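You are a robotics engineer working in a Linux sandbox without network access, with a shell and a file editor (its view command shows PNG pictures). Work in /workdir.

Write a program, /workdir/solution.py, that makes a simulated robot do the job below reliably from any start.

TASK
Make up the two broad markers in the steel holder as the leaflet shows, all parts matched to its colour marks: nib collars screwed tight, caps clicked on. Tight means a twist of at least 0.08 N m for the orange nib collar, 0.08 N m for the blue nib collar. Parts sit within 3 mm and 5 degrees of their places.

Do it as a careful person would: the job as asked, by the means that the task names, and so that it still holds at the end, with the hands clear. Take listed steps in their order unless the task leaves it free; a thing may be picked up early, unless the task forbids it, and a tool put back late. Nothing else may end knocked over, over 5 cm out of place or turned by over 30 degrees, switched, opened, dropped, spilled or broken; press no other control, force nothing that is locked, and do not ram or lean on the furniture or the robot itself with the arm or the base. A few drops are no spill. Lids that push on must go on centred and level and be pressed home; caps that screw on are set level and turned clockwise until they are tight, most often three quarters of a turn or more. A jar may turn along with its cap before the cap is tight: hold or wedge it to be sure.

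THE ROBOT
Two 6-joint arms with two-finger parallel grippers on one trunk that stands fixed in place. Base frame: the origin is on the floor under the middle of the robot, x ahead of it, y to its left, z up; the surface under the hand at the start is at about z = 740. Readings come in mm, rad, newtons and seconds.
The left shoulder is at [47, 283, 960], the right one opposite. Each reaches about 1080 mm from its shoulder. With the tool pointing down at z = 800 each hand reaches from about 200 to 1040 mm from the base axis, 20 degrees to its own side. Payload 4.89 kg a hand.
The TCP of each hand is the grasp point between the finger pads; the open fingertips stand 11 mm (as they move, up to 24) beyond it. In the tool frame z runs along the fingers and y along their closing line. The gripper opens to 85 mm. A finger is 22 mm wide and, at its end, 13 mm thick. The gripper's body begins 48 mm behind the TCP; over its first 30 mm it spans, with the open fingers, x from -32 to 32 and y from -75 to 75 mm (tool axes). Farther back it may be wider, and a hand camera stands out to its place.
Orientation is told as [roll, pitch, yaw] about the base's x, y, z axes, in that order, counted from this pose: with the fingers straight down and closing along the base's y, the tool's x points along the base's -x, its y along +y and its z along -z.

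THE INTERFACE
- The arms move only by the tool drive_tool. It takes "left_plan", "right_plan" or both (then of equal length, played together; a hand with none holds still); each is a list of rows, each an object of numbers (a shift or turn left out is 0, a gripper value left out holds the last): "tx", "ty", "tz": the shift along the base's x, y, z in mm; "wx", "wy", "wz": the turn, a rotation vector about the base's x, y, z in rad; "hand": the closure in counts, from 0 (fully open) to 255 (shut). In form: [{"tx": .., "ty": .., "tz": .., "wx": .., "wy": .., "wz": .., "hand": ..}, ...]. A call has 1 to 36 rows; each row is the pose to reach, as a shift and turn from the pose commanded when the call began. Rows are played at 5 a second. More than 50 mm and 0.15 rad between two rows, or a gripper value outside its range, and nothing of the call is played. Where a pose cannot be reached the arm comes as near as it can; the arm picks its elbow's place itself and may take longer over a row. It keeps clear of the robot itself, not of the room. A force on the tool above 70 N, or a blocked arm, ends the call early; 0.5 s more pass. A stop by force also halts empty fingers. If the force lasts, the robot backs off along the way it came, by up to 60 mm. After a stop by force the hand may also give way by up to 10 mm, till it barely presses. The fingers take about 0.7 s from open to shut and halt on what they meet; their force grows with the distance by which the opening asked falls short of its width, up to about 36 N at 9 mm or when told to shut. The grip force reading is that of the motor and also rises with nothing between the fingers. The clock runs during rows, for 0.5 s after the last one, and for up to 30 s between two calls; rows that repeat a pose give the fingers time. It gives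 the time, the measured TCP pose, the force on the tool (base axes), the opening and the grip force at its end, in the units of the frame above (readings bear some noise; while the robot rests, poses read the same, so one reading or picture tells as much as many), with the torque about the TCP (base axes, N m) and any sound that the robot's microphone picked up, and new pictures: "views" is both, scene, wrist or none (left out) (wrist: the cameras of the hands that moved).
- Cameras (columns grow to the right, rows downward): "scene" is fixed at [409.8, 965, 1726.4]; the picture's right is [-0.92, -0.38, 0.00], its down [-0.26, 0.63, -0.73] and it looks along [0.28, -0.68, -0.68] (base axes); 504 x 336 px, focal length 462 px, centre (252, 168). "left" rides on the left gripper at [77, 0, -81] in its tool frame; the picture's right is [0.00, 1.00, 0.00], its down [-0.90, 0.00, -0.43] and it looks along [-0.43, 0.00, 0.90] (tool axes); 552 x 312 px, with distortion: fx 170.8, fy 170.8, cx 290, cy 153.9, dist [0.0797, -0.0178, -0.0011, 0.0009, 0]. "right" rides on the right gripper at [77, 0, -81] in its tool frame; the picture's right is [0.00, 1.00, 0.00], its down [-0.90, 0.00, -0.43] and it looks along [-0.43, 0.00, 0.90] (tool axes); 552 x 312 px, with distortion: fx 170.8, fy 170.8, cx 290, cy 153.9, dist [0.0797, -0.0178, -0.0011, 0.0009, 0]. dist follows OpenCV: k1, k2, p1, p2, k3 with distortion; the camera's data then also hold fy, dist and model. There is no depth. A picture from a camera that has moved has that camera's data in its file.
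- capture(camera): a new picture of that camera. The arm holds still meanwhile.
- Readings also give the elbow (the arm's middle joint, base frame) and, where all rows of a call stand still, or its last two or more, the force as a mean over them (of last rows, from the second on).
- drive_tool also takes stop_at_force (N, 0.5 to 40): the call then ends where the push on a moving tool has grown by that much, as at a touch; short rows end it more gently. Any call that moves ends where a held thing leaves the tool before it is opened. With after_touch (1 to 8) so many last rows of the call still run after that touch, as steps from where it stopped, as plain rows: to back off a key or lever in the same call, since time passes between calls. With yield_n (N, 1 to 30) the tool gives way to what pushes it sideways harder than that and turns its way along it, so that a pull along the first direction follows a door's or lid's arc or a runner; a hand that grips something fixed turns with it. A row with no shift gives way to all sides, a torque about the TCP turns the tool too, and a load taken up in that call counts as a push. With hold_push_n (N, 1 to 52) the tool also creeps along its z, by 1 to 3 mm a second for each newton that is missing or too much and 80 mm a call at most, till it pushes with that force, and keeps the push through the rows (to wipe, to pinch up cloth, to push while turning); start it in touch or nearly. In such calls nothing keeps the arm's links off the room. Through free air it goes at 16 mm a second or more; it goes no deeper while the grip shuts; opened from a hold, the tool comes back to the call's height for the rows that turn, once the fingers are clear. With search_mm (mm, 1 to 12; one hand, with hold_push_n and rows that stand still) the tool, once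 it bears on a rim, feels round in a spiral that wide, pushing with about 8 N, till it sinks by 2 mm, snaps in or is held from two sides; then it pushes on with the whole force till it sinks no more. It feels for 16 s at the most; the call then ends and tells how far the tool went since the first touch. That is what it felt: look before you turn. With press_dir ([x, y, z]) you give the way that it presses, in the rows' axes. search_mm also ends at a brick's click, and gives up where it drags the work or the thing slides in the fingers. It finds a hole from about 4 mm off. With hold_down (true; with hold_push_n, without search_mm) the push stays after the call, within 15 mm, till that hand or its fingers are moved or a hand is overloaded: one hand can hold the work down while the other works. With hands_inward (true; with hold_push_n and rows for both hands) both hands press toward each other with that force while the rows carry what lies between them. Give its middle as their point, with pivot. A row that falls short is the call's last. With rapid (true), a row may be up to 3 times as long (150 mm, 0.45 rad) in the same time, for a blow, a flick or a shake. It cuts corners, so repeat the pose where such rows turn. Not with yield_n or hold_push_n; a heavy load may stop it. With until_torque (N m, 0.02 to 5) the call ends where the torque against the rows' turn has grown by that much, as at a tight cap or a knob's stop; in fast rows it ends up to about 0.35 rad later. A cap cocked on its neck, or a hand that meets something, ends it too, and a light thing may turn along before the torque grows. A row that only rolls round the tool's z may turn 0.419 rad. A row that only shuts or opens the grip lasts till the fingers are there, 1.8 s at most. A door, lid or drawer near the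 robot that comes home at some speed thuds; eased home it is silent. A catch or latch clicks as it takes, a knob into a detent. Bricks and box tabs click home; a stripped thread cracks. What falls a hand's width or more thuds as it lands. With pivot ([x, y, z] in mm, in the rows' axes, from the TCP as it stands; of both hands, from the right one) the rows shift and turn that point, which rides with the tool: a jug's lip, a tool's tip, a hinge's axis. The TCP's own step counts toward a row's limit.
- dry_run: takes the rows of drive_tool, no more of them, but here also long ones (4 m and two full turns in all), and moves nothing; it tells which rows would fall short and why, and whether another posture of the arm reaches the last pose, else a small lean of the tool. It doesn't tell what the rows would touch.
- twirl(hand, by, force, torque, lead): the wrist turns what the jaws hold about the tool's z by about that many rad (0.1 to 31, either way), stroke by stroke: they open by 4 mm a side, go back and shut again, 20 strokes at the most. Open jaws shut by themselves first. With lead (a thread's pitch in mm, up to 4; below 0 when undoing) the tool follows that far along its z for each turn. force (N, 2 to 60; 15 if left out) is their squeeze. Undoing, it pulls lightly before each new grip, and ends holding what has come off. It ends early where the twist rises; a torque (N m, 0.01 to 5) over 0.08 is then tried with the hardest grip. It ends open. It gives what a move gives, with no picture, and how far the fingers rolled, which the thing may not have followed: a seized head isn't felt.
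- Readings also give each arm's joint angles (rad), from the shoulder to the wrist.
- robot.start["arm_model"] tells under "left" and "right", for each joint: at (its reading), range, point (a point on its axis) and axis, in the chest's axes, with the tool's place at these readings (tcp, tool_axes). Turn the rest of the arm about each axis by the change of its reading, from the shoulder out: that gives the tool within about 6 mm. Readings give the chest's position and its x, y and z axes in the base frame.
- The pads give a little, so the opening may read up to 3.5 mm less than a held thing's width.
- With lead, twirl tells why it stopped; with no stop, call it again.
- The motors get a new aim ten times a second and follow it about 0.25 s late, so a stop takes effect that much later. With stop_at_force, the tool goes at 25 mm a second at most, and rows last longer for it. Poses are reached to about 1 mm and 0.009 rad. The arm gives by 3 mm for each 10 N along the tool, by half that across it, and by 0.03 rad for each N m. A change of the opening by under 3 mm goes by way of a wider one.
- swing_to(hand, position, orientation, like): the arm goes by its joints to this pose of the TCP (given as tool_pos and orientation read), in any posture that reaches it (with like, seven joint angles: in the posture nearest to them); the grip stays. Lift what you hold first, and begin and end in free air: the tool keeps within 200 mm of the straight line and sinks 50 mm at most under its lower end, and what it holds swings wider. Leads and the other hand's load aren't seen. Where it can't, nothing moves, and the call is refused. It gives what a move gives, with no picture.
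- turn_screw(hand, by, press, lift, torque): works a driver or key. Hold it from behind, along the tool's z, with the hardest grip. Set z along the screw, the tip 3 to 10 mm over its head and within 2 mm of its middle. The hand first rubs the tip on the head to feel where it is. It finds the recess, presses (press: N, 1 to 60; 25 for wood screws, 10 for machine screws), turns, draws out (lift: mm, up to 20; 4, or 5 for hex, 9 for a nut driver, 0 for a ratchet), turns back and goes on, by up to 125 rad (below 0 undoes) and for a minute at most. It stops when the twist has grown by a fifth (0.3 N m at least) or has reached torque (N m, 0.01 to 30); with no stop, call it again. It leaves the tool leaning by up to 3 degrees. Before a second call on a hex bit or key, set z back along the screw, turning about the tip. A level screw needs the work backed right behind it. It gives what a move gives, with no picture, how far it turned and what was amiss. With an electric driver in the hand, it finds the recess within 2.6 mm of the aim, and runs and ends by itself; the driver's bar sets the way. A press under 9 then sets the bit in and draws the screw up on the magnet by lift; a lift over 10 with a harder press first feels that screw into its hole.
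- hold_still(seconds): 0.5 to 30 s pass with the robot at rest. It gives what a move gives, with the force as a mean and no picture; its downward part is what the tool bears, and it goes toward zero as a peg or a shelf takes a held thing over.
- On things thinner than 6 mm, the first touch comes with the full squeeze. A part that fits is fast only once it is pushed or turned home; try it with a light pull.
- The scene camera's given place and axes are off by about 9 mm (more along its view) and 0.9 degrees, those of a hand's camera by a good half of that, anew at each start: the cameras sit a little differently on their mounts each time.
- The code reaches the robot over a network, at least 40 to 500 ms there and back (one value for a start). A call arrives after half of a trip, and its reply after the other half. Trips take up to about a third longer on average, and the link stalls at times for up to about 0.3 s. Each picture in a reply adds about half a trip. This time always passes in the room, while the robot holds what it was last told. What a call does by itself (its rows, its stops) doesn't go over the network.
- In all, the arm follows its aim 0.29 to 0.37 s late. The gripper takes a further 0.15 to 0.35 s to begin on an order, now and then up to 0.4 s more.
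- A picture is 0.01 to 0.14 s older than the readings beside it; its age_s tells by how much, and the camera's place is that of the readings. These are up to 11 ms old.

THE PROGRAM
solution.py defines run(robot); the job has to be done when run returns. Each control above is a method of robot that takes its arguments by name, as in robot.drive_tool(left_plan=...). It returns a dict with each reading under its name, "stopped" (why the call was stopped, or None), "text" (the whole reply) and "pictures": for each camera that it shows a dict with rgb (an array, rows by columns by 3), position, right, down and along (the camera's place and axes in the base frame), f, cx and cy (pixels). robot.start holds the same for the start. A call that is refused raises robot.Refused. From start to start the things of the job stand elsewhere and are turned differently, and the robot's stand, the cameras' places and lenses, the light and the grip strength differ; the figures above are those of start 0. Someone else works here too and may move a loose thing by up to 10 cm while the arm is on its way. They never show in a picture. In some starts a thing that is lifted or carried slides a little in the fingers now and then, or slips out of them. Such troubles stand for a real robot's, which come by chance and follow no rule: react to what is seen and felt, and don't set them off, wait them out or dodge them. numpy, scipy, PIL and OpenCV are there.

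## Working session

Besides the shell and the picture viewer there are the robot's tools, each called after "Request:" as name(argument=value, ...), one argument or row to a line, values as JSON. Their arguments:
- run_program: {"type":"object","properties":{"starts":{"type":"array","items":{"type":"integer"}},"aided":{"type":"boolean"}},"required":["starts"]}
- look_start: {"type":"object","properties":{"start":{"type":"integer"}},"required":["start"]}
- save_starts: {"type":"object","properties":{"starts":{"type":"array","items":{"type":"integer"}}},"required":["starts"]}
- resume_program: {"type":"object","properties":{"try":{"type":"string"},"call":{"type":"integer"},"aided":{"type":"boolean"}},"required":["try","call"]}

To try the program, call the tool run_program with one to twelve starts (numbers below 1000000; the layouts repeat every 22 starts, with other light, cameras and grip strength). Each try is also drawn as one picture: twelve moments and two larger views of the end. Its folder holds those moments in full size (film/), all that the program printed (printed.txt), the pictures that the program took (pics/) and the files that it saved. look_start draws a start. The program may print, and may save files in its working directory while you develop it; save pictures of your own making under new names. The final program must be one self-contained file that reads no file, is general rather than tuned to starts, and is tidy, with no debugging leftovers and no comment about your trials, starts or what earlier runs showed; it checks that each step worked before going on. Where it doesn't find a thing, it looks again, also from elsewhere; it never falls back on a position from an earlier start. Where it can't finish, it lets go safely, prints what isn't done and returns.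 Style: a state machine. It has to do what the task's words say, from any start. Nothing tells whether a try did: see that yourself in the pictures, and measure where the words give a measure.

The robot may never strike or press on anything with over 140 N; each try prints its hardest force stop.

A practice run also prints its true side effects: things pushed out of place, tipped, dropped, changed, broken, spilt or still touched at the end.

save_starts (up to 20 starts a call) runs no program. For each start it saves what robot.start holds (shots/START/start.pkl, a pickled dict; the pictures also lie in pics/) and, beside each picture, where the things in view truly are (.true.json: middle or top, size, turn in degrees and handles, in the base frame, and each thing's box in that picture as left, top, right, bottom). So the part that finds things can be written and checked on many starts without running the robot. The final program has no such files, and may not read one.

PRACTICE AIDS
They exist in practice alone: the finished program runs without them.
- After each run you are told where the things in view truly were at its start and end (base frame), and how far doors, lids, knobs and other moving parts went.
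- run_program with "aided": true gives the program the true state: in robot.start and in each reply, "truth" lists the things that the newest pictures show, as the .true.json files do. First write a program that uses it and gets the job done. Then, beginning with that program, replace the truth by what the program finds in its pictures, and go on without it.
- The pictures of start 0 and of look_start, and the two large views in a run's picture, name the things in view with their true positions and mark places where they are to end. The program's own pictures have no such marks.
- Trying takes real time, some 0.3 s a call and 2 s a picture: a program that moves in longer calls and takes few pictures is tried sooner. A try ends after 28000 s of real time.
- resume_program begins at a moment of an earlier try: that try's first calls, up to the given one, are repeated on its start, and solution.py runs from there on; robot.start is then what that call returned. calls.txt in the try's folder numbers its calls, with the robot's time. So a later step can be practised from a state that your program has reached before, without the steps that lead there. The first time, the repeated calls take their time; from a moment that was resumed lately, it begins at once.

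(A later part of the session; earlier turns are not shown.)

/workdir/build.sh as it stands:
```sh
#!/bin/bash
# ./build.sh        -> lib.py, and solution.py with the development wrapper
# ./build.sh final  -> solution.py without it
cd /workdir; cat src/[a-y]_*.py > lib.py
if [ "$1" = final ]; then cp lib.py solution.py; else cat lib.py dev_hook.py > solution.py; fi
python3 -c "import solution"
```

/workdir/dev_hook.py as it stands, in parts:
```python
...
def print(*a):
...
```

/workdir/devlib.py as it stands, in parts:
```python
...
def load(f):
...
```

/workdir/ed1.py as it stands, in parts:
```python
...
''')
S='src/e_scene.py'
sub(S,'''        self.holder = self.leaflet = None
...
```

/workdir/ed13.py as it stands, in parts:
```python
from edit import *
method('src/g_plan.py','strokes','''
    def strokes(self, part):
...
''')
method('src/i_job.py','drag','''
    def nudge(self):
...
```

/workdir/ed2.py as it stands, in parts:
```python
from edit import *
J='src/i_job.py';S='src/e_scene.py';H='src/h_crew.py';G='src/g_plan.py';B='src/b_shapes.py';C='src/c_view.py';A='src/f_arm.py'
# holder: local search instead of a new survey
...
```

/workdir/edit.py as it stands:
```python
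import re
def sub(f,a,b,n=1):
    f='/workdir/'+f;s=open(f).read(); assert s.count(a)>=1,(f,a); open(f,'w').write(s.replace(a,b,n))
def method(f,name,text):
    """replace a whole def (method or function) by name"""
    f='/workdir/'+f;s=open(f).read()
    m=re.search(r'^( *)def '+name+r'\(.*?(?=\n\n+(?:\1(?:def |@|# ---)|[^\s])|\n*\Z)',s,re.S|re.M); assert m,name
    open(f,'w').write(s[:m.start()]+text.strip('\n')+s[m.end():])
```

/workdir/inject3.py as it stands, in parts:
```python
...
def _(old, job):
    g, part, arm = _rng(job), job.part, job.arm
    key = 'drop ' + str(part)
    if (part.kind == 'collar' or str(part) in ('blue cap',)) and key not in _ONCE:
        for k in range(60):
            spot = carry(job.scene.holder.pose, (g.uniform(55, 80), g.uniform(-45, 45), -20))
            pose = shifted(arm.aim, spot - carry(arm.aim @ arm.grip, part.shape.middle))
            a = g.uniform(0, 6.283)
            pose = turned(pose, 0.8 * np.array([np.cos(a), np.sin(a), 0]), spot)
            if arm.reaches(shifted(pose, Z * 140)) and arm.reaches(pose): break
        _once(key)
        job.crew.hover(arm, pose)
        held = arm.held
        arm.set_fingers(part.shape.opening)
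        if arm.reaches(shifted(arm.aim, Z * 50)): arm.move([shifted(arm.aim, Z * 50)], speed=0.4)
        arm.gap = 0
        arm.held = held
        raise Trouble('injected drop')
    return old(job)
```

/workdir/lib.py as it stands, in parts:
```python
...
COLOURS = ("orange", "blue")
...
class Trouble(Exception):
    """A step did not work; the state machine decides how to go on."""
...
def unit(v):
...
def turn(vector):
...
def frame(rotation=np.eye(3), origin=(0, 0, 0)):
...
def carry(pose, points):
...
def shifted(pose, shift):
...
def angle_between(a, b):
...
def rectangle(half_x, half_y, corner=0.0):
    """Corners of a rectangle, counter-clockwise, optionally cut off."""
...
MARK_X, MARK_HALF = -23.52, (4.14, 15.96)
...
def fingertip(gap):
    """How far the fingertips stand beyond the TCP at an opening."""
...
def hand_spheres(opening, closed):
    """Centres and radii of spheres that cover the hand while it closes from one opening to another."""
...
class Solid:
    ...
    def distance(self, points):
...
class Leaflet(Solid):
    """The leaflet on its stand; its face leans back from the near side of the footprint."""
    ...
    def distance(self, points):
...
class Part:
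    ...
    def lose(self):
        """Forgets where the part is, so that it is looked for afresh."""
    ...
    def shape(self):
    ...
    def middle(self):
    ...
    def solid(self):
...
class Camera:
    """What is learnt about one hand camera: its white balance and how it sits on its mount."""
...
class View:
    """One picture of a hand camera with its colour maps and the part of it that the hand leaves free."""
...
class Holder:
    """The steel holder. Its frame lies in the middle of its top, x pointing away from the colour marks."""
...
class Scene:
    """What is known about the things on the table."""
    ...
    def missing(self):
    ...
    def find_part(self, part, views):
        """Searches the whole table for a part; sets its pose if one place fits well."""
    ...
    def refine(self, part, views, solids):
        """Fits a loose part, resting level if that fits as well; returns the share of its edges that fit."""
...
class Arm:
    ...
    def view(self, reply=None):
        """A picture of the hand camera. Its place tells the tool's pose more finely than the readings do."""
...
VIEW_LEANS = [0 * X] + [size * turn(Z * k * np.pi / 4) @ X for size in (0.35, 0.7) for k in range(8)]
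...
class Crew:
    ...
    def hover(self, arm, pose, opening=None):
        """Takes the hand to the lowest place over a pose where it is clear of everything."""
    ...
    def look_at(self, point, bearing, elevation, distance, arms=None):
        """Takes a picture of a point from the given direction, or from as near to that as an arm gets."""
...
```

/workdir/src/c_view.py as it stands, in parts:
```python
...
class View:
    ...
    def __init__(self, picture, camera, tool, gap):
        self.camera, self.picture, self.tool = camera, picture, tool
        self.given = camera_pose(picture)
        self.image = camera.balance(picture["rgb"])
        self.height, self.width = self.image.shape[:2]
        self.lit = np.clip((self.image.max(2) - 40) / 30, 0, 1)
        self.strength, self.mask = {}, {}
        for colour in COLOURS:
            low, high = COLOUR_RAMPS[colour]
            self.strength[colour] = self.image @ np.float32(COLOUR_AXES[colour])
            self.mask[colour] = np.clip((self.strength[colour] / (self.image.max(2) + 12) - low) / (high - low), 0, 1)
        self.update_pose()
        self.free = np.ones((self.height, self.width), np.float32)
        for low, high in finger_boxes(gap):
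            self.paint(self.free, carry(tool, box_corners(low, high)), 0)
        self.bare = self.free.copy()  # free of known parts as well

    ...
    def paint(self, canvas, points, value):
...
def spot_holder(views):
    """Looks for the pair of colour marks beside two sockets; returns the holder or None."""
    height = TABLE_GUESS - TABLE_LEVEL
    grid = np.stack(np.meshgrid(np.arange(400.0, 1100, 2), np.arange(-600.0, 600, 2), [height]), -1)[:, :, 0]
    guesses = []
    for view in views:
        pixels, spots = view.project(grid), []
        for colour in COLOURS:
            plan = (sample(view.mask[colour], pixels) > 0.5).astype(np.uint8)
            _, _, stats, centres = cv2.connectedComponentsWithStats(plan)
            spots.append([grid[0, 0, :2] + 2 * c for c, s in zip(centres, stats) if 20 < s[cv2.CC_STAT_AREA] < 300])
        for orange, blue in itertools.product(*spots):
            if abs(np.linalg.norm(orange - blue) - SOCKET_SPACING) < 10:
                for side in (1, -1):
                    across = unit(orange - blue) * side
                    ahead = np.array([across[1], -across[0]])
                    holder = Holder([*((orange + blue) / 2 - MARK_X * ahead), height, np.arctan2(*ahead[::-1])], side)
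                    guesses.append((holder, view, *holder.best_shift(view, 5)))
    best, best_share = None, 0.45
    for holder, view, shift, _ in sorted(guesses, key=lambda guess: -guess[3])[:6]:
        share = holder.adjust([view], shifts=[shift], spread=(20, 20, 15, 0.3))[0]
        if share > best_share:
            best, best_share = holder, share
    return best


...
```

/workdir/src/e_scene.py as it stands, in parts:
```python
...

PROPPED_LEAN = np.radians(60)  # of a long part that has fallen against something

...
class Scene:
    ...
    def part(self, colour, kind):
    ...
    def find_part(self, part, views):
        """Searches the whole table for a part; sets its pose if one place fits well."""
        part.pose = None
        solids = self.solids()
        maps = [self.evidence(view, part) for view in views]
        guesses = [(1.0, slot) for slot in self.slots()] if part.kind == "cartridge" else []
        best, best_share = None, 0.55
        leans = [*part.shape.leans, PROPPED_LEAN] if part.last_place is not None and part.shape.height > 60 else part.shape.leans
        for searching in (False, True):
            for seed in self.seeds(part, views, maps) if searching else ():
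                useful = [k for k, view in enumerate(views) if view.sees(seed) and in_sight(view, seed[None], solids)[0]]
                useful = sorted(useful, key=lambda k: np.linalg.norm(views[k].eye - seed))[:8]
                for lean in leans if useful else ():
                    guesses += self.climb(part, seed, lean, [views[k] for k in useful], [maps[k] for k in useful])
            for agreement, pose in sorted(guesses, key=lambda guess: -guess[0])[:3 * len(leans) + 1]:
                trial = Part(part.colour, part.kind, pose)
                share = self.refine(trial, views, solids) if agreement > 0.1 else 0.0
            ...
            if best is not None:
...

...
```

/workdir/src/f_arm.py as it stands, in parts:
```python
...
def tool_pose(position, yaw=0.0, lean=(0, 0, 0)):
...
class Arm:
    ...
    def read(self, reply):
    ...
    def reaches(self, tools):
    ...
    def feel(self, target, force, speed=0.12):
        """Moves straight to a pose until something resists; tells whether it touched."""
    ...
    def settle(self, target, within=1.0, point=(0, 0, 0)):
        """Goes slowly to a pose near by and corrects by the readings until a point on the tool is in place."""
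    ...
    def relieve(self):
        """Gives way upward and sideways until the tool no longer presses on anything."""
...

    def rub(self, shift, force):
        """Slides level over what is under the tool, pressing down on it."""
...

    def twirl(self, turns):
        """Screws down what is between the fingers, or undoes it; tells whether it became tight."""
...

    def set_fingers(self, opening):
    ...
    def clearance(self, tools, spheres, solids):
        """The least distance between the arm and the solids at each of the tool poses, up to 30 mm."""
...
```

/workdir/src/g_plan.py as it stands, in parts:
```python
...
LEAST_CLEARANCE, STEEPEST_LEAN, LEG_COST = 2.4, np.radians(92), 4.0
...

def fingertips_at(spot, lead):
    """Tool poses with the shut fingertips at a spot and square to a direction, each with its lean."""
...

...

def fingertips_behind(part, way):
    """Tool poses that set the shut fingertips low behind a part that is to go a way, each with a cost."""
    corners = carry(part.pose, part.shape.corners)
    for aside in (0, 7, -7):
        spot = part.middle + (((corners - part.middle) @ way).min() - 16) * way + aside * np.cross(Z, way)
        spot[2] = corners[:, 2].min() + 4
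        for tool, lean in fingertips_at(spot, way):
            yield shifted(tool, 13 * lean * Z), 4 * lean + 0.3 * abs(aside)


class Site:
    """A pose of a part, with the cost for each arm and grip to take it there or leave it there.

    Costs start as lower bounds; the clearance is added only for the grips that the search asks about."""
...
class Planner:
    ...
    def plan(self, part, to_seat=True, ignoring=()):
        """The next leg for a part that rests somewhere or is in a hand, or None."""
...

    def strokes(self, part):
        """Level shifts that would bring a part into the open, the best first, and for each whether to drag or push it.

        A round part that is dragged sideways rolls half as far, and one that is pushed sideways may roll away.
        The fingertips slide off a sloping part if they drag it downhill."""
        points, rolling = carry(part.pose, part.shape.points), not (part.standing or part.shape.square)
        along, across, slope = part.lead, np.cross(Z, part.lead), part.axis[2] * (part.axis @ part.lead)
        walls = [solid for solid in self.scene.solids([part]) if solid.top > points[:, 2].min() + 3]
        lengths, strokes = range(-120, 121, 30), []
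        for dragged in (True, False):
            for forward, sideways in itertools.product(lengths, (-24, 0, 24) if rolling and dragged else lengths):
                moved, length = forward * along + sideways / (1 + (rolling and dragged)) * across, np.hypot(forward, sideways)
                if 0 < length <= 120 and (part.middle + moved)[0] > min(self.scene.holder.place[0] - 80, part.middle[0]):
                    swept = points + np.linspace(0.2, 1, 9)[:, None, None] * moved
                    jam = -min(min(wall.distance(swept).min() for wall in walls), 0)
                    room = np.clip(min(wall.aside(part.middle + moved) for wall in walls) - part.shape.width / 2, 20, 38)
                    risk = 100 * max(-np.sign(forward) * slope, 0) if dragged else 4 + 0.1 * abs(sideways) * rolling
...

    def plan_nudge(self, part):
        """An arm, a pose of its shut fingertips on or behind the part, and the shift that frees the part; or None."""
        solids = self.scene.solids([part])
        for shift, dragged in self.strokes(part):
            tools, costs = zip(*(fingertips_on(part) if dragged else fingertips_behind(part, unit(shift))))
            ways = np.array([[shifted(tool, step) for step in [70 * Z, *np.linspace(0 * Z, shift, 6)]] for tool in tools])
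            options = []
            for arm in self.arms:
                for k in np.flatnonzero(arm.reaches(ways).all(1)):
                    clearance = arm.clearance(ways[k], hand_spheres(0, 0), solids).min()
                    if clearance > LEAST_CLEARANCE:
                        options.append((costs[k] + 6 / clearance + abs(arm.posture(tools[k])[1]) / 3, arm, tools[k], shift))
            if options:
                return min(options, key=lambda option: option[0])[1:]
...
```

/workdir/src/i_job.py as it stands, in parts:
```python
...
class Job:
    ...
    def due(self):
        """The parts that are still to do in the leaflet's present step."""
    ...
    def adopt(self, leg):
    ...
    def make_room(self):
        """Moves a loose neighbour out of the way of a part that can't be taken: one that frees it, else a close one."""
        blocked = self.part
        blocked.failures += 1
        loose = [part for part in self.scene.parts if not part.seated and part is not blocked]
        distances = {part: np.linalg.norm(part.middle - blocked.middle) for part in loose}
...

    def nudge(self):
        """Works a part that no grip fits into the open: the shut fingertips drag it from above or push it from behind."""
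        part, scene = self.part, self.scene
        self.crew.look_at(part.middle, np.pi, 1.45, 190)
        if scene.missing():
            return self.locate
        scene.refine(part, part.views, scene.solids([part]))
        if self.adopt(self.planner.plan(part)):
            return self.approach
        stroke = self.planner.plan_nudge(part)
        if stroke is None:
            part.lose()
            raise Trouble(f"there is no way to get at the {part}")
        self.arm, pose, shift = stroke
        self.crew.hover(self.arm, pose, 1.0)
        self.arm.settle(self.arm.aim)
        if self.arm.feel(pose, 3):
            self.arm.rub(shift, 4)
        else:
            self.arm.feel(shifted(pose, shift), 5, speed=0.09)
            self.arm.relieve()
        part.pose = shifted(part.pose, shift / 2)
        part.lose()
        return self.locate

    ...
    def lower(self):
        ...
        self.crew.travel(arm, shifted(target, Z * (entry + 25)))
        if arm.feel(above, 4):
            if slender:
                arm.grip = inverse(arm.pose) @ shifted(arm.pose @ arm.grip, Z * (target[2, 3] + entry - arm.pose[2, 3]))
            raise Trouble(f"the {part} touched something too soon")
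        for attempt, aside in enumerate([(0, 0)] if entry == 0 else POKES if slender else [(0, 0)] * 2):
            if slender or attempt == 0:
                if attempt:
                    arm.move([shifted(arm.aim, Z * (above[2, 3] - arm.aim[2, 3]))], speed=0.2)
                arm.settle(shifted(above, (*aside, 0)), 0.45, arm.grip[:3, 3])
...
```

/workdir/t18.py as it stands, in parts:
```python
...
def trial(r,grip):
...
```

```bash
cd /workdir && (nohup python3 t29.py 024_start74 024_start75 > tmp/a.txt 2>&1 &) ; sed -n 130,155p src/c_view.py; cat > t30.py <<'EOF'
import sys,pickle,glob,time,numpy as np
from lib import *
np.set_printoptions(precision=1,suppress=True,linewidth=200)
def build(c):
    s=Scene();s.holder=Holder(c['place'],c['side']);s.leaflet=c['leaflet'] and Leaflet(**c['leaflet'])
    for q,pose,seated in zip(s.parts,c['poses'],c['seated']): q.pose,q.seated=pose,seated
    views=[]
    for v in c['views']:
        cam=Camera();cam.gains,cam.error=v['gains'],v['error'];w=View(v['picture'],cam,v['tool'],0);w.free,w.bare=np.float32(v['free']),np.float32(v['bare']);views.append(w)
    p=s.parts[c['k']];p.last_place=c['last'];p.views=views
    return s,p,views
if __name__=='__main__':
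  for f in sorted(glob.glob('/workdir/tmp/cases_%s*.pkl'%(sys.argv[1] if len(sys.argv)>1 else ''))):
    for n,c in enumerate(pickle.load(open(f,'rb'))):
        s,p,views=build(c);t=time.process_time();s.find_part(p,views);T=c['truth']
        e=None if p.pose is None else p.middle-T['centre']
        print(c['run'][-2:],n,c['call'],p,len(views),'truth',np.array(T['centre']),T['tilt'],'age',c['call']-T['call'],'|', 'NONE' if e is None else '%s tilt %.0f %s'%(e,np.degrees(angle_between(p.axis,Z)),'BAD' if np.linalg.norm(e)>5 else ''),'%.1fs'%(time.process_time()-t),flush=True)
EOF
python3 t30.py
```

```text
class Holder:
    """The steel holder. Its frame lies in the middle of its top, x pointing away from the colour marks."""

    def __init__(self, place, orange_side):
        self.place = np.array(place, float)
        self.socket_y = {"orange": SOCKET_SPACING / 2 * orange_side, "blue": -SOCKET_SPACING / 2 * orange_side}
        rims = [(rim_samples((0, 0), HOLDER_TOP_HALF, 12, 1), 2)]
        for colour, y in self.socket_y.items():
            rims.append((rim_samples((0, y), (SOCKET_HALF, SOCKET_HALF), 6, -1), 2))
            rims.append((rim_samples((MARK_X, y), MARK_HALF, 6, -1), 0 if colour == "blue" else 2))
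        self.points = np.vstack([rim[0] for rim, _ in rims])
        self.tangents = np.vstack([rim[1] for rim, _ in rims])
        self.channels = np.concatenate([np.full(len(rim[0]), channel) for rim, channel in rims])

    @property
    def pose(self):
        return frame(turn(Z * self.place[3]), self.place[:3])

    def seat(self, colour, kind):
        """The pose in which a part belongs."""
        return self.pose @ frame(origin=(0, self.socket_y[colour], SHAPES[kind].seat))

    def shown(self, view):
        """The share of the holder's edges that a view should show."""
        return sample(view.bare, view.project(carry(self.pose, self.points))).mean()

70 0 137 orange collar 2 truth [841. 120. 762.] 103 age 0 | [ 0.2 -1.1 -0.1] tilt 111  1.0s
70 1 152 blue collar 2 truth [831.  63. 776.] 53 age 0 | NONE 1.0s
70 2 155 blue collar 3 truth [831.  63. 776.] 53 age 0 | NONE 1.4s
70 3 157 blue collar 4 truth [831.  63. 776.] 53 age 0 | NONE 1.9s
71 0 131 orange collar 2 truth [781. 171. 761.] 111 age 0 | [ 0.9 -1.7  0.3] tilt 111  1.0s
71 1 147 blue collar 2 truth [792. 127. 763.] 90 age 0 | [1.4 0.4 0.1] tilt 90  1.6s
71 2 159 blue collar 2 truth [788. 117. 763.] 90 age 0 | [ 1.2 -0.5  0.1] tilt 90  1.4s
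71 3 171 blue collar 2 truth [785. 107. 763.] 90 age 0 | [ 1.1 -0.5  0.1] tilt 90  1.6s
71 4 220 orange collar 4 truth [788. 187. 761.] 111 age 0 | [ 15.9 -11.3   0.3] tilt 111 BAD 2.8s
71 5 229 orange collar 2 truth [788. 187. 761.] 111 age 0 | [ 0.7 -1.   0.3] tilt 111  1.0s
71 6 240 orange collar 2 truth [745. 235. 761.] 111 age 0 | [ 1.9 -0.4  0.2] tilt 111  1.0s
71 7 337 blue cap 2 truth [777.  81. 763.] 90 age 0 | [ 0.1 -0.4  0.1] tilt 90  0.5s
72 0 149 orange collar 2 truth [796. -61. 761.] 111 age 0 | [0.2 0.2 0.4] tilt 111  1.0s
72 1 166 blue collar 2 truth [785.  53. 761.] 110 age 0 | [-0.1 -1.1  0.4] tilt 111  1.0s
72 2 320 blue cap 2 truth [790.  -3. 763.] 90 age 0 | [0.6 0.1 0.3] tilt 90  0.5s
76 0 155 orange collar 2 truth [810.  33. 777.] 47 age 0 | NONE 0.9s
76 1 159 orange collar 3 truth [810.  33. 777.] 47 age 0 | NONE 1.1s
76 2 177 blue collar 2 truth [772. -22. 776.] 51 age 0 | NONE 1.4s
76 3 248 blue collar 2 truth [771. -22. 776.] 52 age 0 | NONE 1.6s
76 4 252 blue collar 3 truth [771. -22. 776.] 52 age 0 | NONE 2.2s
76 5 254 blue collar 4 truth [771. -22. 776.] 52 age 0 | NONE 2.7s
77 0 150 orange collar 2 truth [788.   5. 763.] 90 age 0 | [-0.3  1.3  0.1] tilt 90  1.5s
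77 1 169 orange collar 2 truth [803.   2. 763.] 90 age 0 | [0.6 1.2 0.1] tilt 90  1.6s
77 2 169 blue collar 2 truth [769.   7. 784.] 54 age 0 | [-47.1 -22.6  15.1] tilt 90 BAD 1.3s
```

```bash
cd /workdir && cat > ed14.py <<'EOF'
from edit import *
sub('src/e_scene.py','PROPPED_LEAN = np.radians(60)  # of a long part that has fallen against something','PROPPED_LEAN = np.radians(55)  # of a part that has fallen against something')
sub('src/e_scene.py','''        leans = [*part.shape.leans, PROPPED_LEAN] if part.last_place is not None and part.shape.height > 60 else part.shape.leans
''','''        leans = part.shape.leans if part.last_place is None else [*part.shape.leans, PROPPED_LEAN]
''')
sub('src/e_scene.py','''                if share > best_share:
''','''                if share > best_share and min(solid.distance(trial.middle) for solid in solids) > -7:
''')
sub('src/e_scene.py','''        for colour in COLOURS:
            if colour != part.colour:
''','''        view.paint(telling, self.holder.mark(part.colour), 0)
        for colour in COLOURS:
            if colour != part.colour:
''')
sub('src/c_view.py','''    def shown(self, view):''','''    def mark(self, colour):
        """The corners of a colour mark."""
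        return carry(self.pose, np.c_[rectangle(*MARK_HALF) + (MARK_X, self.socket_y[colour]), np.zeros(4)])

    def shown(self, view):''')
EOF
python3 ed14.py && ./build.sh && python3 t30.py; cat tmp/a.txt
```

```text
70 0 137 orange collar 2 truth [841. 120. 762.] 103 age 0 | [ 0.2 -1.1 -0.1] tilt 111  1.4s
70 1 152 blue collar 2 truth [831.  63. 776.] 53 age 0 | [1.  0.7 0.7] tilt 52  1.5s
70 2 155 blue collar 3 truth [831.  63. 776.] 53 age 0 | [0.7 0.8 0.3] tilt 54  2.1s
70 3 157 blue collar 4 truth [831.  63. 776.] 53 age 0 | [ 0.7  1.1 -0.2] tilt 54  2.6s
71 0 131 orange collar 2 truth [781. 171. 761.] 111 age 0 | [ 0.9 -1.7  0.3] tilt 111  1.4s
71 1 147 blue collar 2 truth [792. 127. 763.] 90 age 0 | [1.4 0.6 0.1] tilt 90  2.1s
71 2 159 blue collar 2 truth [788. 117. 763.] 90 age 0 | [ 1.2 -0.5  0.1] tilt 90  2.1s
71 3 171 blue collar 2 truth [785. 107. 763.] 90 age 0 | [ 1.1 -0.5  0.1] tilt 90  1.8s
71 4 220 orange collar 4 truth [788. 187. 761.] 111 age 0 | [ 15.9 -11.3   0.3] tilt 111 BAD 3.3s
71 5 229 orange collar 2 truth [788. 187. 761.] 111 age 0 | [ 0.7 -1.   0.3] tilt 111  1.4s
71 6 240 orange collar 2 truth [745. 235. 761.] 111 age 0 | [ 1.9 -0.4  0.2] tilt 111  1.3s
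71 7 337 blue cap 2 truth [777.  81. 763.] 90 age 0 | [ 0.1 -0.4  0.1] tilt 90  0.8s
72 0 149 orange collar 2 truth [796. -61. 761.] 111 age 0 | [0.2 0.2 0.4] tilt 111  1.4s
72 1 166 blue collar 2 truth [785.  53. 761.] 110 age 0 | [-0.1 -1.1  0.4] tilt 111  1.3s
72 2 320 blue cap 2 truth [790.  -3. 763.] 90 age 0 | [0.6 0.1 0.3] tilt 90  0.7s
76 0 155 orange collar 2 truth [810.  33. 777.] 47 age 0 | [-0.5 -0.1 -1.4] tilt 54  1.3s
76 1 159 orange collar 3 truth [810.  33. 777.] 47 age 0 | [-0.4 -0.5 -0.5] tilt 51  1.8s
76 2 177 blue collar 2 truth [772. -22. 776.] 51 age 0 | [ 0.2 -0.7  0.2] tilt 51  1.8s
76 3 248 blue collar 2 truth [771. -22. 776.] 52 age 0 | [ 0.6 -0.4  0. ] tilt 52  1.8s
76 4 252 blue collar 3 truth [771. -22. 776.] 52 age 0 | [ 0.4 -0.6  0.6] tilt 51  2.4s
76 5 254 blue collar 4 truth [771. -22. 776.] 52 age 0 | [ 0.4 -0.7  1. ] tilt 51  2.9s
77 0 150 orange collar 2 truth [788.   5. 763.] 90 age 0 | [-0.3  1.4  0.1] tilt 90  1.9s
77 1 169 orange collar 2 truth [803.   2. 763.] 90 age 0 | [0.5 1.1 0. ] tilt 90  1.9s
77 2 169 blue collar 2 truth [769.   7. 784.] 54 age 0 | NONE 0.3s
```

```bash
cd /workdir && cat > ed15.py <<'EOF'
from edit import *
import re
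s=open('src/g_plan.py').read()
a,b=s.index('def fingertips_at'),s.index('class Site:')
s=s[:a]+'''def fingertips_behind(part, way):
    """Tool poses that set the shut fingertips low behind a part that is to be pushed a way, the best first."""
    corners = carry(part.pose, part.shape.corners)
    spot = part.middle + (((corners - part.middle) @ way).min() - 17) * way
    spot[2], poses = corners[:, 2].min() + 4, []
    for aside, quarter, lean in itertools.product((0, 6, -6, 12, -12), range(4), VIEW_LEANS):
        yaw, size = np.arctan2(way[1], way[0]) + quarter * np.pi / 2, np.linalg.norm(lean)
        tips = tool_pose(spot + aside * np.cross(Z, way) + 13 * size * Z, yaw, lean)
        poses.append((4 * size + 0.3 * abs(aside), tips @ frame(origin=-fingertip(0) * Z)))
    return [pose for _, pose in sorted(poses, key=lambda pose: pose[0])]


'''+s[b:]
open('src/g_plan.py','w').write(s)
method('src/g_plan.py','strokes','''
    def strokes(self, part):
        """Level shifts that would bring a part into the open, the best first. A round one pushed sideways may roll away."""
        points, rolling = carry(part.pose, part.shape.points), not (part.standing or part.shape.square)
        walls = [solid for solid in self.scene.solids([part]) if solid.top > points[:, 2].min() + 3]
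        holder, strokes = self.scene.holder, []
        for length, step in itertools.product((30, 60, 90, 120), range(16)):
            shift = length * turn(Z * (holder.place[3] + step * np.pi / 8)) @ X
            end, swept = part.middle + shift, points + np.linspace(0.2, 1, 9)[:, None, None] * shift
            if end[0] > min(holder.place[0] - 80, part.middle[0]):
                jam = -min(min(wall.distance(swept).min() for wall in walls), 0)
                room = np.clip(min(wall.aside(end) for wall in walls) - part.shape.width / 2, 20, 38)
                merit = 2 * room - 1.5 * jam - 0.06 * length - 0.1 * rolling * abs(np.cross(part.lead, shift)[2])
                strokes.append((merit + self.scene.random.exponential(2 * part.failures), shift))
        return [shift for _, shift in sorted(strokes, key=lambda stroke: -stroke[0])]
''')
method('src/g_plan.py','plan_nudge','''
    def plan_nudge(self, part):
        """An arm, a pose of its shut fingertips behind the part, and the shift that frees the part; or None."""
        solids, spheres = self.scene.solids([part]), hand_spheres(0, 0)
        for shift in self.strokes(part):
            steps = [70 * Z, *np.linspace(0 * Z, shift, 6)]
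            for tool, arm in itertools.product(fingertips_behind(part, unit(shift)), self.arms):
                way = np.array([shifted(tool, step) for step in steps])
                checks = ((way[1:2], solids), (way[1:2], [part.solid()]), (way, solids))
                if arm.reaches(way).all() and all(arm.clearance(poses, spheres, near).min() > LEAST_CLEARANCE for poses, near in checks):
                    return arm, tool, shift
        return None
''')
method('src/i_job.py','nudge','''
    def nudge(self):
        """Pushes a part that no grip fits into the open, gently and with the shut fingertips."""
        part, scene = self.part, self.scene
        self.crew.look_at(part.middle, np.pi, 1.45, 190)
        if scene.missing():
            return self.locate
        scene.refine(part, part.views, scene.solids([part]))
        if self.adopt(self.planner.plan(part)):
            return self.approach
        stroke = self.planner.plan_nudge(part)
        if stroke is None:
            part.lose()
            raise Trouble(f"there is no way to get at the {part}")
        self.arm, pose, shift = stroke
        self.crew.hover(self.arm, pose, 1.0)
        self.arm.settle(self.arm.aim)
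        if not self.arm.feel(pose, 3):
            self.arm.feel(shifted(pose, shift), 6, speed=0.09)
        self.arm.relieve()
        part.pose = shifted(part.pose, shift / 2)
        part.lose()
        return self.locate
''')
s=open('src/f_arm.py').read()
a,b=s.index('    def rub('),s.index('    def twirl(')
open('src/f_arm.py','w').write(s[:a]+s[b:])
sub('src/i_job.py','''        blocked = self.part
        blocked.failures += 1
''','''        self.part = blocked = min(self.due(), key=lambda part: part.failures)
        blocked.failures += 1
''')
sub('src/i_job.py','''        if arm.feel(above, 4):
            if slender:
''','''        if arm.feel(above, 4):
            if entry == 0:
                arm.relieve()
                part.pose = arm.pose @ arm.grip
                arm.set_fingers(part.shape.opening)
                part.lose()
            elif slender:
''')
EOF
python3 ed15.py && ./build.sh && (timeout 550 python3 t28.py 0 15 > tmp/c.txt 2>&1 &  timeout 550 python3 t28.py 15 30 > tmp/b.txt 2>&1; wait); cat tmp/c.txt tmp/b.txt | grep -B1 -A1 nudge | grep -v "^--" | sed 's/array//g'; cat tmp/a.txt
```

```text
1 blue collar [ 70.7  45.  -20.9] [ 0.6  0.7 -0.4]
   nudge ('right', ([76.6, -7. , -4.3]), ([-0.2,  0.2, -0.9]), ([ 0., 30.,  0.])) 15s
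   nudge ('right', ([76.6, 23. , -4.3]), ([-0.2,  0.2, -0.9]), ([ 0., 30.,  0.])) 22s
   grip 6.309432172981945
2 blue collar [ 55.7 -20.2 -20.9] [ 0.4 -0.9 -0.4]
   nudge ('right', ([ 61.6, -69.9,  -4.3]), ([-0.2,  0.2, -0.9]), ([ 0., 30.,  0.])) 12s
   nudge ('right', ([ 61.6, -39.9,  -4.3]), ([-0.2,  0.2, -0.9]), ([ 0., 30.,  0.])) 11s
   nudge ('left', ([54.7, 93.7, -4.3]), ([-0.2, -0.2, -0.9]), ([ 11.5, -27.7,   0. ])) 16s
3 blue cap [ 74.9 -40.6 -20.9] [-0.9  0.4  0. ]
4 blue cartridge [ 53.   19.3 -29.3] [ 0.1 -1.   0. ]
   nudge ('left', ([ 58.9, -51.5,  -4.3]), ([-0.2,  0.2, -0.9]), ([  0., 120.,   0.])) 0s
   grip 12.75101947945738
7 blue collar [ 77.5  39.7 -20.9] [ 0.2 -0.9 -0.4]
   nudge ('left', ([65.4, 89.1, -4.3]), ([-0.2, -0.2, -0.9]), ([ 11.5, -27.7,   0. ])) 18s
   nudge ('left', ([82.9, 64.9, -4.3]), ([-0.2, -0.2, -0.9]), ([ -0., -60.,   0.])) 11s
   nudge ('right', ([  77. , -107.7,   -4. ]), ([ 0. ,  0.6, -0.8]), ([ 0., 90.,  0.])) 17s
8 blue collar [ 59.6  48.7 -20.9] [-0.4  0.8 -0.4]
   nudge ('left', ([ 54., 100.,  -4.]), ([-0.5, -0.5, -0.8]), ([ 11.5, -27.7,   0. ])) 6s
   nudge ('left', ([77. , 70.7, -4.3]), ([-0.2, -0.2, -0.9]), ([ -0., -60.,   0.])) 0s
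   grip 21.220196783568934
10 blue cartridge [ 71.1 -17.8 -29.3] [-0.2  1.   0. ]
   nudge ('left', ([ 76.9, -76.3,  -4.3]), ([-0.2, -0.2, -0.9]), ([  0., 120.,   0.])) 0s
   grip 8.85206369774066
12 orange collar [ 55.   44.7 -20.9] [ 0.3  0.9 -0.4]
   nudge ('right', ([72.9, -8.3, -4.3]), ([-0.2,  0.2, -0.9]), ([  0., 120.,   0.])) 7s
   grip 5.130290912936397
14 blue collar [ 70.4 -27.1 -20.9] [-0.5 -0.8 -0.4]
   nudge ('left', ([76.3, 25.2, -4.3]), ([-0.2, -0.2, -0.9]), ([  -0., -120.,    0.])) 3s
   grip 4.582579216870906
16 blue cartridge [ 71.4  26.5 -29.3] [ 0.3 -0.9  0. ]
   nudge ('right', ([ 77.3, -43.2,  -4.3]), ([-0.2,  0.2, -0.9]), ([ 0., 90.,  0.])) 0s
   grip 8.745248216164086
17 blue cap [ 62.1 -28.5 -20.9] [-0.8  0.7  0. ]
   nudge ('left', ([70.4, 11.7, -4.3]), ([-0.3,  0. , -0.9]), ([  -0., -120.,    0.])) 4s
   grip 8.31071701385112
18 orange collar [ 64.   21.7 -20.9] [-0.2  0.9 -0.4]
   nudge ('left', ([64. , 73. , -4.3]), ([-0.2, -0.2, -0.9]), ([ 11.5, -27.7,   0. ])) 8s
   nudge ('right', ([81.4, 38.2, -7.4]), ([ 0.,  0., -1.]), ([  -0., -120.,    0.])) 0s
   grip 10.161939983660774
19 blue collar [ 65.2  42.6 -20.9] [-0.1  0.9 -0.4]
   nudge ('left', ([59.3, 94.4, -4. ]), ([-0.5, -0.5, -0.8]), ([ 11.5, -27.7,   0. ])) 14s
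   nudge ('right', ([ 82.6, -38. ,  -4.3]), ([-0.2,  0.2, -0.9]), ([ 0., 90.,  0.])) 3s
   grip 4.721208752672203
22 blue cartridge [ 68.6 -17.  -29.3] [0.2 1.  0. ]
   nudge ('right', ([80.6, 47.7, -7.4]), ([ 0.,  0., -1.]), ([  -0., -120.,    0.])) 1s
   grip 15.04218043318649
23 blue cap [ 68.2  -8.5 -20.9] [-0.6  0.8  0. ]
   nudge ('left', ([74.1, 38. , -4.3]), ([-0.2, -0.2, -0.9]), ([  -0., -120.,    0.])) 0s
   grip 8.547140544360541
24 orange collar [ 62.7 -32.4 -20.9] [-0.6 -0.7 -0.4]
   nudge ('right', ([ 62.7, -90.1,  -4. ]), ([ 0. ,  0.6, -0.8]), ([ 0., 30.,  0.])) 10s
   grip 19.295698247572506
25 blue collar [ 49.6 -50.  -20.9] [ 0.2  0.9 -0.4]
   nudge ('right', ([57.9, -5.8, -4.3]), ([-0.3,  0. , -0.9]), ([ -0., -90.,   0.])) 0s
   grip 5.8120902333836035
27 blue cap [ 59.4  43.1 -20.9] [ 0.3 -1.   0. ]
   nudge ('left', ([67.7,  4.4, -4.3]), ([-0.3,  0. , -0.9]), ([ 0., 90.,  0.])) 0s
   grip 3.91055367009906
28 blue cartridge [ 65.1 -19.4 -29.3] [0.3 0.9 0. ]
   nudge ('left', ([71. , 38.6, -4.3]), ([-0.2,  0.2, -0.9]), ([  -0., -120.,    0.])) 0s
   grip 8.81218066450784
29 blue cap [ 63.6 -12.  -20.9] [1.  0.1 0. ]
   nudge ('right', ([ 65.7, -58.4,  -4.3]), ([-0.2,  0.2, -0.9]), ([11.5, 27.7,  0. ])) 8s
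   nudge ('right', ([ 81.1, -18.5,  -7.4]), ([ 0.,  0., -1.]), ([  0., 120.,   0.])) 1s
   grip 9.665992245403931
```

```bash
cd /workdir && pkill -f t29.py; sed -i "s/str(part) in ('blue cap',)/str(part) in ('blue cap', 'blue cartridge')/; s/pose = turned(pose, 0.8 \* np.array/pose = turned(pose, (0.8 if part.kind != 'cartridge' else 0) * np.array/" inject3.py && ./build.sh && cat inject3.py >> solution.py && python3 -c "import solution"
```

```text
(no output)
```

Request:
run_program(
  starts=[70,73,76,77,78,79,80,81],
  aided=true,
)

```text
start 70: the program ran to its end; ended at 1351 s after 336 calls; force stops 0; side effects: none; picture: runs/025_start70/film.png
truly, at the start (base frame, mm): orange marker barrel middle [757.0, -242.0, 756.0], turned 178.0 degrees; orange ink cartridge middle [891.0, 43.0, 798.0], turned -90.0 degrees; blue marker barrel middle [835.0, 211.0, 793.0], turned -156.0 degrees; blue ink cartridge middle [891.0, 107.0, 798.0], turned -90.0 degrees; orange nib collar middle [712.0, 361.0, 755.0], turned -7.0 degrees; orange broad marker cap middle [925.0, -45.0, 766.0], turned 165.0 degrees; blue nib collar middle [932.0, 137.0, 775.0], turned 179.0 degrees; blue broad marker cap middle [694.0, 152.0, 766.0], turned 66.0 degrees
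truly, at the end (base frame, mm): orange marker barrel middle [776.0, 113.0, 801.0], turned -90.0 degrees; orange ink cartridge middle [776.0, 113.0, 808.0], turned -117.0 degrees; blue marker barrel middle [775.0, 34.0, 801.0], turned 90.0 degrees; orange nib collar middle [842.0, 82.0, 761.0], turned -1.0 degrees; orange broad marker cap middle [925.0, -46.0, 766.0], turned 165.0 degrees; blue nib collar middle [775.0, 34.0, 863.0], turned -138.0 degrees; blue broad marker cap middle [694.0, 151.0, 766.0], turned 66.0 degrees
transfer: injected drop
transfer: injected drop
transfer: injected drop
the blue collar is no longer where it was
nudge: there is no way to get at the orange collar
nudge: there is no way to get at the orange collar
not done: orange collar, orange cap, blue cap
clock 1351 calls 336 pics 90 cpu 738

start 73: the program ran to its end; ended at 586 s after 209 calls; force stops 0; side effects: mk collar blue on the floor; picture: runs/025_start73/film.png
truly, at the start (base frame, mm): orange marker barrel middle [854.0, -348.0, 785.0], turned -33.0 degrees; orange ink cartridge middle [891.0, -107.0, 798.0], turned -90.0 degrees; blue marker barrel middle [657.0, 116.0, 785.0], turned -155.0 degrees; blue ink cartridge middle [891.0, -43.0, 798.0], turned -90.0 degrees; orange nib collar middle [796.0, 86.0, 775.0], turned 89.0 degrees; orange broad marker cap middle [886.0, 3.0, 766.0], turned -30.0 degrees; blue nib collar middle [1010.0, -224.0, 753.0], turned -98.0 degrees; blue broad marker cap middle [857.0, 177.0, 755.0], turned 178.0 degrees; steel marker holder middle [776.0, -75.0, 766.0], turned -90.0 degrees
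truly, at the end (base frame, mm): orange marker barrel middle [773.0, -34.0, 801.0], turned 1.0 degrees; orange ink cartridge middle [774.0, -34.0, 808.0], turned -85.0 degrees; blue marker barrel middle [774.0, -115.0, 801.0], turned -89.0 degrees; blue ink cartridge middle [774.0, -115.0, 808.0], turned -78.0 degrees; orange nib collar middle [847.0, -74.0, 775.0], turned 88.0 degrees; orange broad marker cap middle [884.0, 4.0, 766.0], turned -29.0 degrees; blue nib collar middle [836.0, -677.0, 13.0], turned -72.0 degrees; blue broad marker cap middle [857.0, 177.0, 755.0], turned 178.0 degrees
transfer: injected drop
transfer: injected drop
transfer: injected drop
the blue collar is nowhere to be seen
not done: orange collar, blue collar, orange cap, blue cap
clock 586 calls 209 pics 58 cpu 96

start 76: the program ran to its end; ended at 588 s after 206 calls; force stops 0; side effects: mk collar blue on the floor; picture: runs/025_start76/film.png
truly, at the start (base frame, mm): orange marker barrel middle [654.0, 171.0, 793.0], turned -75.0 degrees; orange ink cartridge middle [841.0, -57.0, 798.0], turned -90.0 degrees; blue marker barrel middle [825.0, 267.0, 785.0], turned -175.0 degrees; blue ink cartridge middle [841.0, 7.0, 798.0], turned -90.0 degrees; orange nib collar middle [877.0, 6.0, 775.0], turned -174.0 degrees; orange broad marker cap middle [823.0, 60.0, 766.0], turned 78.0 degrees; blue nib collar middle [761.0, -313.0, 767.0], turned 112.0 degrees; blue broad marker cap middle [618.0, -6.0, 762.0], turned -128.0 degrees; steel marker holder middle [726.0, -25.0, 766.0], turned -90.0 degrees; marker project board middle [766.0, -25.0, 757.0], turned -90.0 degrees
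truly, at the end (base frame, mm): orange marker barrel middle [726.0, 14.0, 801.0], turned -90.0 degrees; orange ink cartridge middle [726.0, 14.0, 808.0], turned -94.0 degrees; blue marker barrel middle [726.0, -66.0, 801.0], turned 90.0 degrees; blue ink cartridge middle [725.0, -65.0, 808.0], turned -69.0 degrees; orange nib collar middle [798.0, -67.0, 763.0], turned -151.0 degrees; orange broad marker cap middle [823.0, 60.0, 766.0], turned 78.0 degrees; blue nib collar middle [999.0, -742.0, 13.0], turned -119.0 degrees; blue broad marker cap middle [618.0, -6.0, 762.0], turned -128.0 degrees
transfer: injected drop
transfer: injected drop
transfer: injected drop
the blue collar is nowhere to be seen
not done: orange collar, blue collar, orange cap, blue cap
clock 588 calls 206 pics 58 cpu 96

start 77: the program ran to its end; ended at 2042 s after 446 calls; force stops 0; side effects: none; picture: runs/025_start77/film.png
truly, at the start (base frame, mm): orange marker barrel middle [929.0, 147.0, 785.0], turned 9.0 degrees; orange ink cartridge middle [841.0, -7.0, 798.0], turned -90.0 degrees; blue marker barrel middle [640.0, 107.0, 793.0], turned -107.0 degrees; blue ink cartridge middle [841.0, 57.0, 798.0], turned -90.0 degrees; orange nib collar middle [805.0, 247.0, 775.0], turned 6.0 degrees; orange broad marker cap middle [889.0, 13.0, 766.0], turned 179.0 degrees; blue nib collar middle [784.0, -110.0, 775.0], turned -115.0 degrees; blue broad marker cap middle [854.0, -160.0, 766.0], turned 158.0 degrees; steel marker holder middle [726.0, 25.0, 766.0], turned -90.0 degrees; marker project board middle [766.0, 25.0, 757.0], turned -90.0 degrees
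truly, at the end (base frame, mm): orange marker barrel middle [726.0, 62.0, 801.0], turned 1.0 degrees; blue marker barrel middle [724.0, -18.0, 801.0], turned 179.0 degrees; blue ink cartridge middle [724.0, -17.0, 808.0], turned -113.0 degrees; orange nib collar middle [726.0, 62.0, 863.0], turned -81.0 degrees; orange broad marker cap middle [696.0, 310.0, 758.0], turned -169.0 degrees; blue nib collar middle [775.0, 35.0, 762.0], turned -68.0 degrees; blue broad marker cap middle [852.0, -164.0, 766.0], turned 158.0 degrees
transfer: injected drop
transfer: injected drop
transfer: injected drop
nudge: there is no way to get at the blue collar
nudge: there is no way to get at the orange collar
nudge: there is no way to get at the blue collar
nudge: there is no way to get at the blue collar
the blue cap is no longer where it was
not done: blue collar, orange cap, blue cap
clock 2042 calls 446 pics 109 cpu 1467

start 78: the program ran to its end; ended at 504 s after 176 calls; force stops 0; side effects: mk cap blue on the floor; picture: runs/025_start78/film.png
truly, at the start (base frame, mm): orange marker barrel middle [766.0, 217.0, 793.0], turned 11.0 degrees; orange ink cartridge middle [841.0, 43.0, 798.0], turned -90.0 degrees; blue marker barrel middle [771.0, 282.0, 793.0], turned 17.0 degrees; blue ink cartridge middle [841.0, 107.0, 798.0], turned -90.0 degrees; orange nib collar middle [718.0, 394.0, 767.0], turned 23.0 degrees; orange broad marker cap middle [667.0, 52.0, 766.0], turned 87.0 degrees; blue nib collar middle [789.0, 37.0, 775.0], turned -178.0 degrees; blue broad marker cap middle [801.0, 115.0, 766.0], turned -87.0 degrees; steel marker holder middle [726.0, 75.0, 766.0], turned -90.0 degrees; marker project board middle [766.0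, 75.0, 757.0], turned -90.0 degrees
truly, at the end (base frame, mm): orange marker barrel middle [727.0, 115.0, 801.0], turned 90.0 degrees; blue marker barrel middle [726.0, 34.0, 801.0], turned -90.0 degrees; blue ink cartridge middle [814.0, 32.0, 754.0], turned 11.0 degrees; orange nib collar middle [718.0, 394.0, 767.0], turned 23.0 degrees; orange broad marker cap middle [667.0, 52.0, 766.0], turned 87.0 degrees; blue nib collar middle [770.0, 37.0, 763.0], turned -22.0 degrees; blue broad marker cap middle [749.0, -533.0, 15.0], turned -173.0 degrees
transfer: injected drop
transfer: injected drop
transfer: injected drop
the blue cap is nowhere to be seen
not done: blue cartridge, orange collar, blue collar, orange cap, blue cap
clock 504 calls 176 pics 53 cpu 163

start 79: the program ran to its end; ended at 1786 s after 467 calls; force stops 0; side effects: mk cap blue on the floor; picture: runs/025_start79/film.png
truly, at the start (base frame, mm): orange marker barrel middle [879.0, -283.0, 756.0], turned 179.0 degrees; orange ink cartridge middle [891.0, -7.0, 798.0], turned -90.0 degrees; blue marker barrel middle [715.0, 205.0, 793.0], turned -64.0 degrees; blue ink cartridge middle [891.0, 57.0, 798.0], turned -90.0 degrees; orange nib collar middle [917.0, 116.0, 775.0], turned -102.0 degrees; orange broad marker cap middle [973.0, -15.0, 758.0], turned 42.0 degrees; blue nib collar middle [866.0, -86.0, 775.0], turned -78.0 degrees; blue broad marker cap middle [915.0, 278.0, 755.0], turned 3.0 degrees; steel marker holder middle [776.0, 25.0, 766.0], turned -90.0 degrees; marker project board middle [816.0, 25.0, 757.0], turned -90.0 degrees
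truly, at the end (base frame, mm): orange marker barrel middle [776.0, 64.0, 801.0], turned -90.0 degrees; blue marker barrel middle [775.0, -16.0, 801.0], turned 178.0 degrees; orange nib collar middle [776.0, 64.0, 863.0], turned 175.0 degrees; orange broad marker cap middle [979.0, 48.0, 755.0], turned 91.0 degrees; blue nib collar middle [775.0, -16.0, 863.0], turned -17.0 degrees; blue broad marker cap middle [447.0, 427.0, 15.0], turned -46.0 degrees
transfer: injected drop
transfer: injected drop
transfer: injected drop
approach: the blue collar does not fit the close picture
transfer: the orange cap left the fingers
transfer: injected drop
the blue cap is nowhere to be seen
not done: orange cap, blue cap
clock 1786 calls 467 pics 109 cpu 486

start 80: the program ran to its end; ended at 1361 s after 446 calls; force stops 0; side effects: none; picture: runs/025_start80/film.png
truly, at the start (base frame, mm): orange marker barrel middle [610.0, -100.0, 785.0], turned -126.0 degrees; orange ink cartridge middle [841.0, -57.0, 798.0], turned -90.0 degrees; blue marker barrel middle [830.0, 82.0, 793.0], turned 76.0 degrees; blue ink cartridge middle [841.0, 7.0, 798.0], turned -90.0 degrees; orange nib collar middle [660.0, 182.0, 775.0], turned -92.0 degrees; orange broad marker cap middle [761.0, -178.0, 766.0], turned -74.0 degrees; blue nib collar middle [932.0, 48.0, 767.0], turned 77.0 degrees; blue broad marker cap middle [772.0, 114.0, 766.0], turned 113.0 degrees; steel marker holder middle [726.0, -25.0, 766.0], turned -90.0 degrees; marker project board middle [766.0, -25.0, 757.0], turned -90.0 degrees
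truly, at the end (base frame, mm): orange marker barrel middle [726.0, 15.0, 801.0], turned -91.0 degrees; blue marker barrel middle [725.0, -66.0, 801.0], turned -1.0 degrees; orange nib collar middle [726.0, 15.0, 863.0], turned -100.0 degrees; orange broad marker cap middle [726.0, 15.0, 879.0], turned -76.0 degrees; blue nib collar middle [725.0, -66.0, 863.0], turned 114.0 degrees; blue broad marker cap middle [725.0, -66.0, 879.0], turned -49.0 degrees
transfer: injected drop
transfer: injected drop
transfer: injected drop
the orange collar is no longer where it was
the blue collar is no longer where it was
approach: the orange collar does not fit the close picture
transfer: injected drop
lower: the blue cap stopped 29 mm too high
both markers are made up
clock 1361 calls 446 pics 105 cpu 319

start 81: the program ran to its end; ended at 1202 s after 396 calls; force stops 0; side effects: none; picture: runs/025_start81/film.png
truly, at the start (base frame, mm): orange marker barrel middle [798.0, 38.0, 793.0], turned -109.0 degrees; orange ink cartridge middle [841.0, 43.0, 798.0], turned -90.0 degrees; blue marker barrel middle [675.0, 248.0, 793.0], turned -108.0 degrees; blue ink cartridge middle [841.0, 107.0, 798.0], turned -90.0 degrees; orange nib collar middle [609.0, 122.0, 767.0], turned 103.0 degrees; orange broad marker cap middle [795.0, -37.0, 766.0], turned -80.0 degrees; blue nib collar middle [724.0, -60.0, 775.0], turned -28.0 degrees; blue broad marker cap middle [725.0, 366.0, 758.0], turned 70.0 degrees; steel marker holder middle [726.0, 75.0, 766.0], turned -90.0 degrees; marker project board middle [766.0, 75.0, 757.0], turned -90.0 degrees
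truly, at the end (base frame, mm): orange marker barrel middle [726.0, 116.0, 801.0], turned -91.0 degrees; blue marker barrel middle [726.0, 36.0, 801.0], turned 179.0 degrees; orange nib collar middle [726.0, 116.0, 863.0], turned -83.0 degrees; orange broad marker cap middle [726.0, 116.0, 879.0], turned -69.0 degrees; blue nib collar middle [726.0, 36.0, 863.0], turned 30.0 degrees; blue broad marker cap middle [726.0, 36.0, 879.0], turned 155.0 degrees
transfer: injected drop
transfer: injected drop
transfer: injected drop
approach: the orange collar does not fit the close picture
transfer: the blue cap left the fingers
transfer: the blue cap left the fingers
both markers are made up
clock 1202 calls 396 pics 101 cpu 191
```

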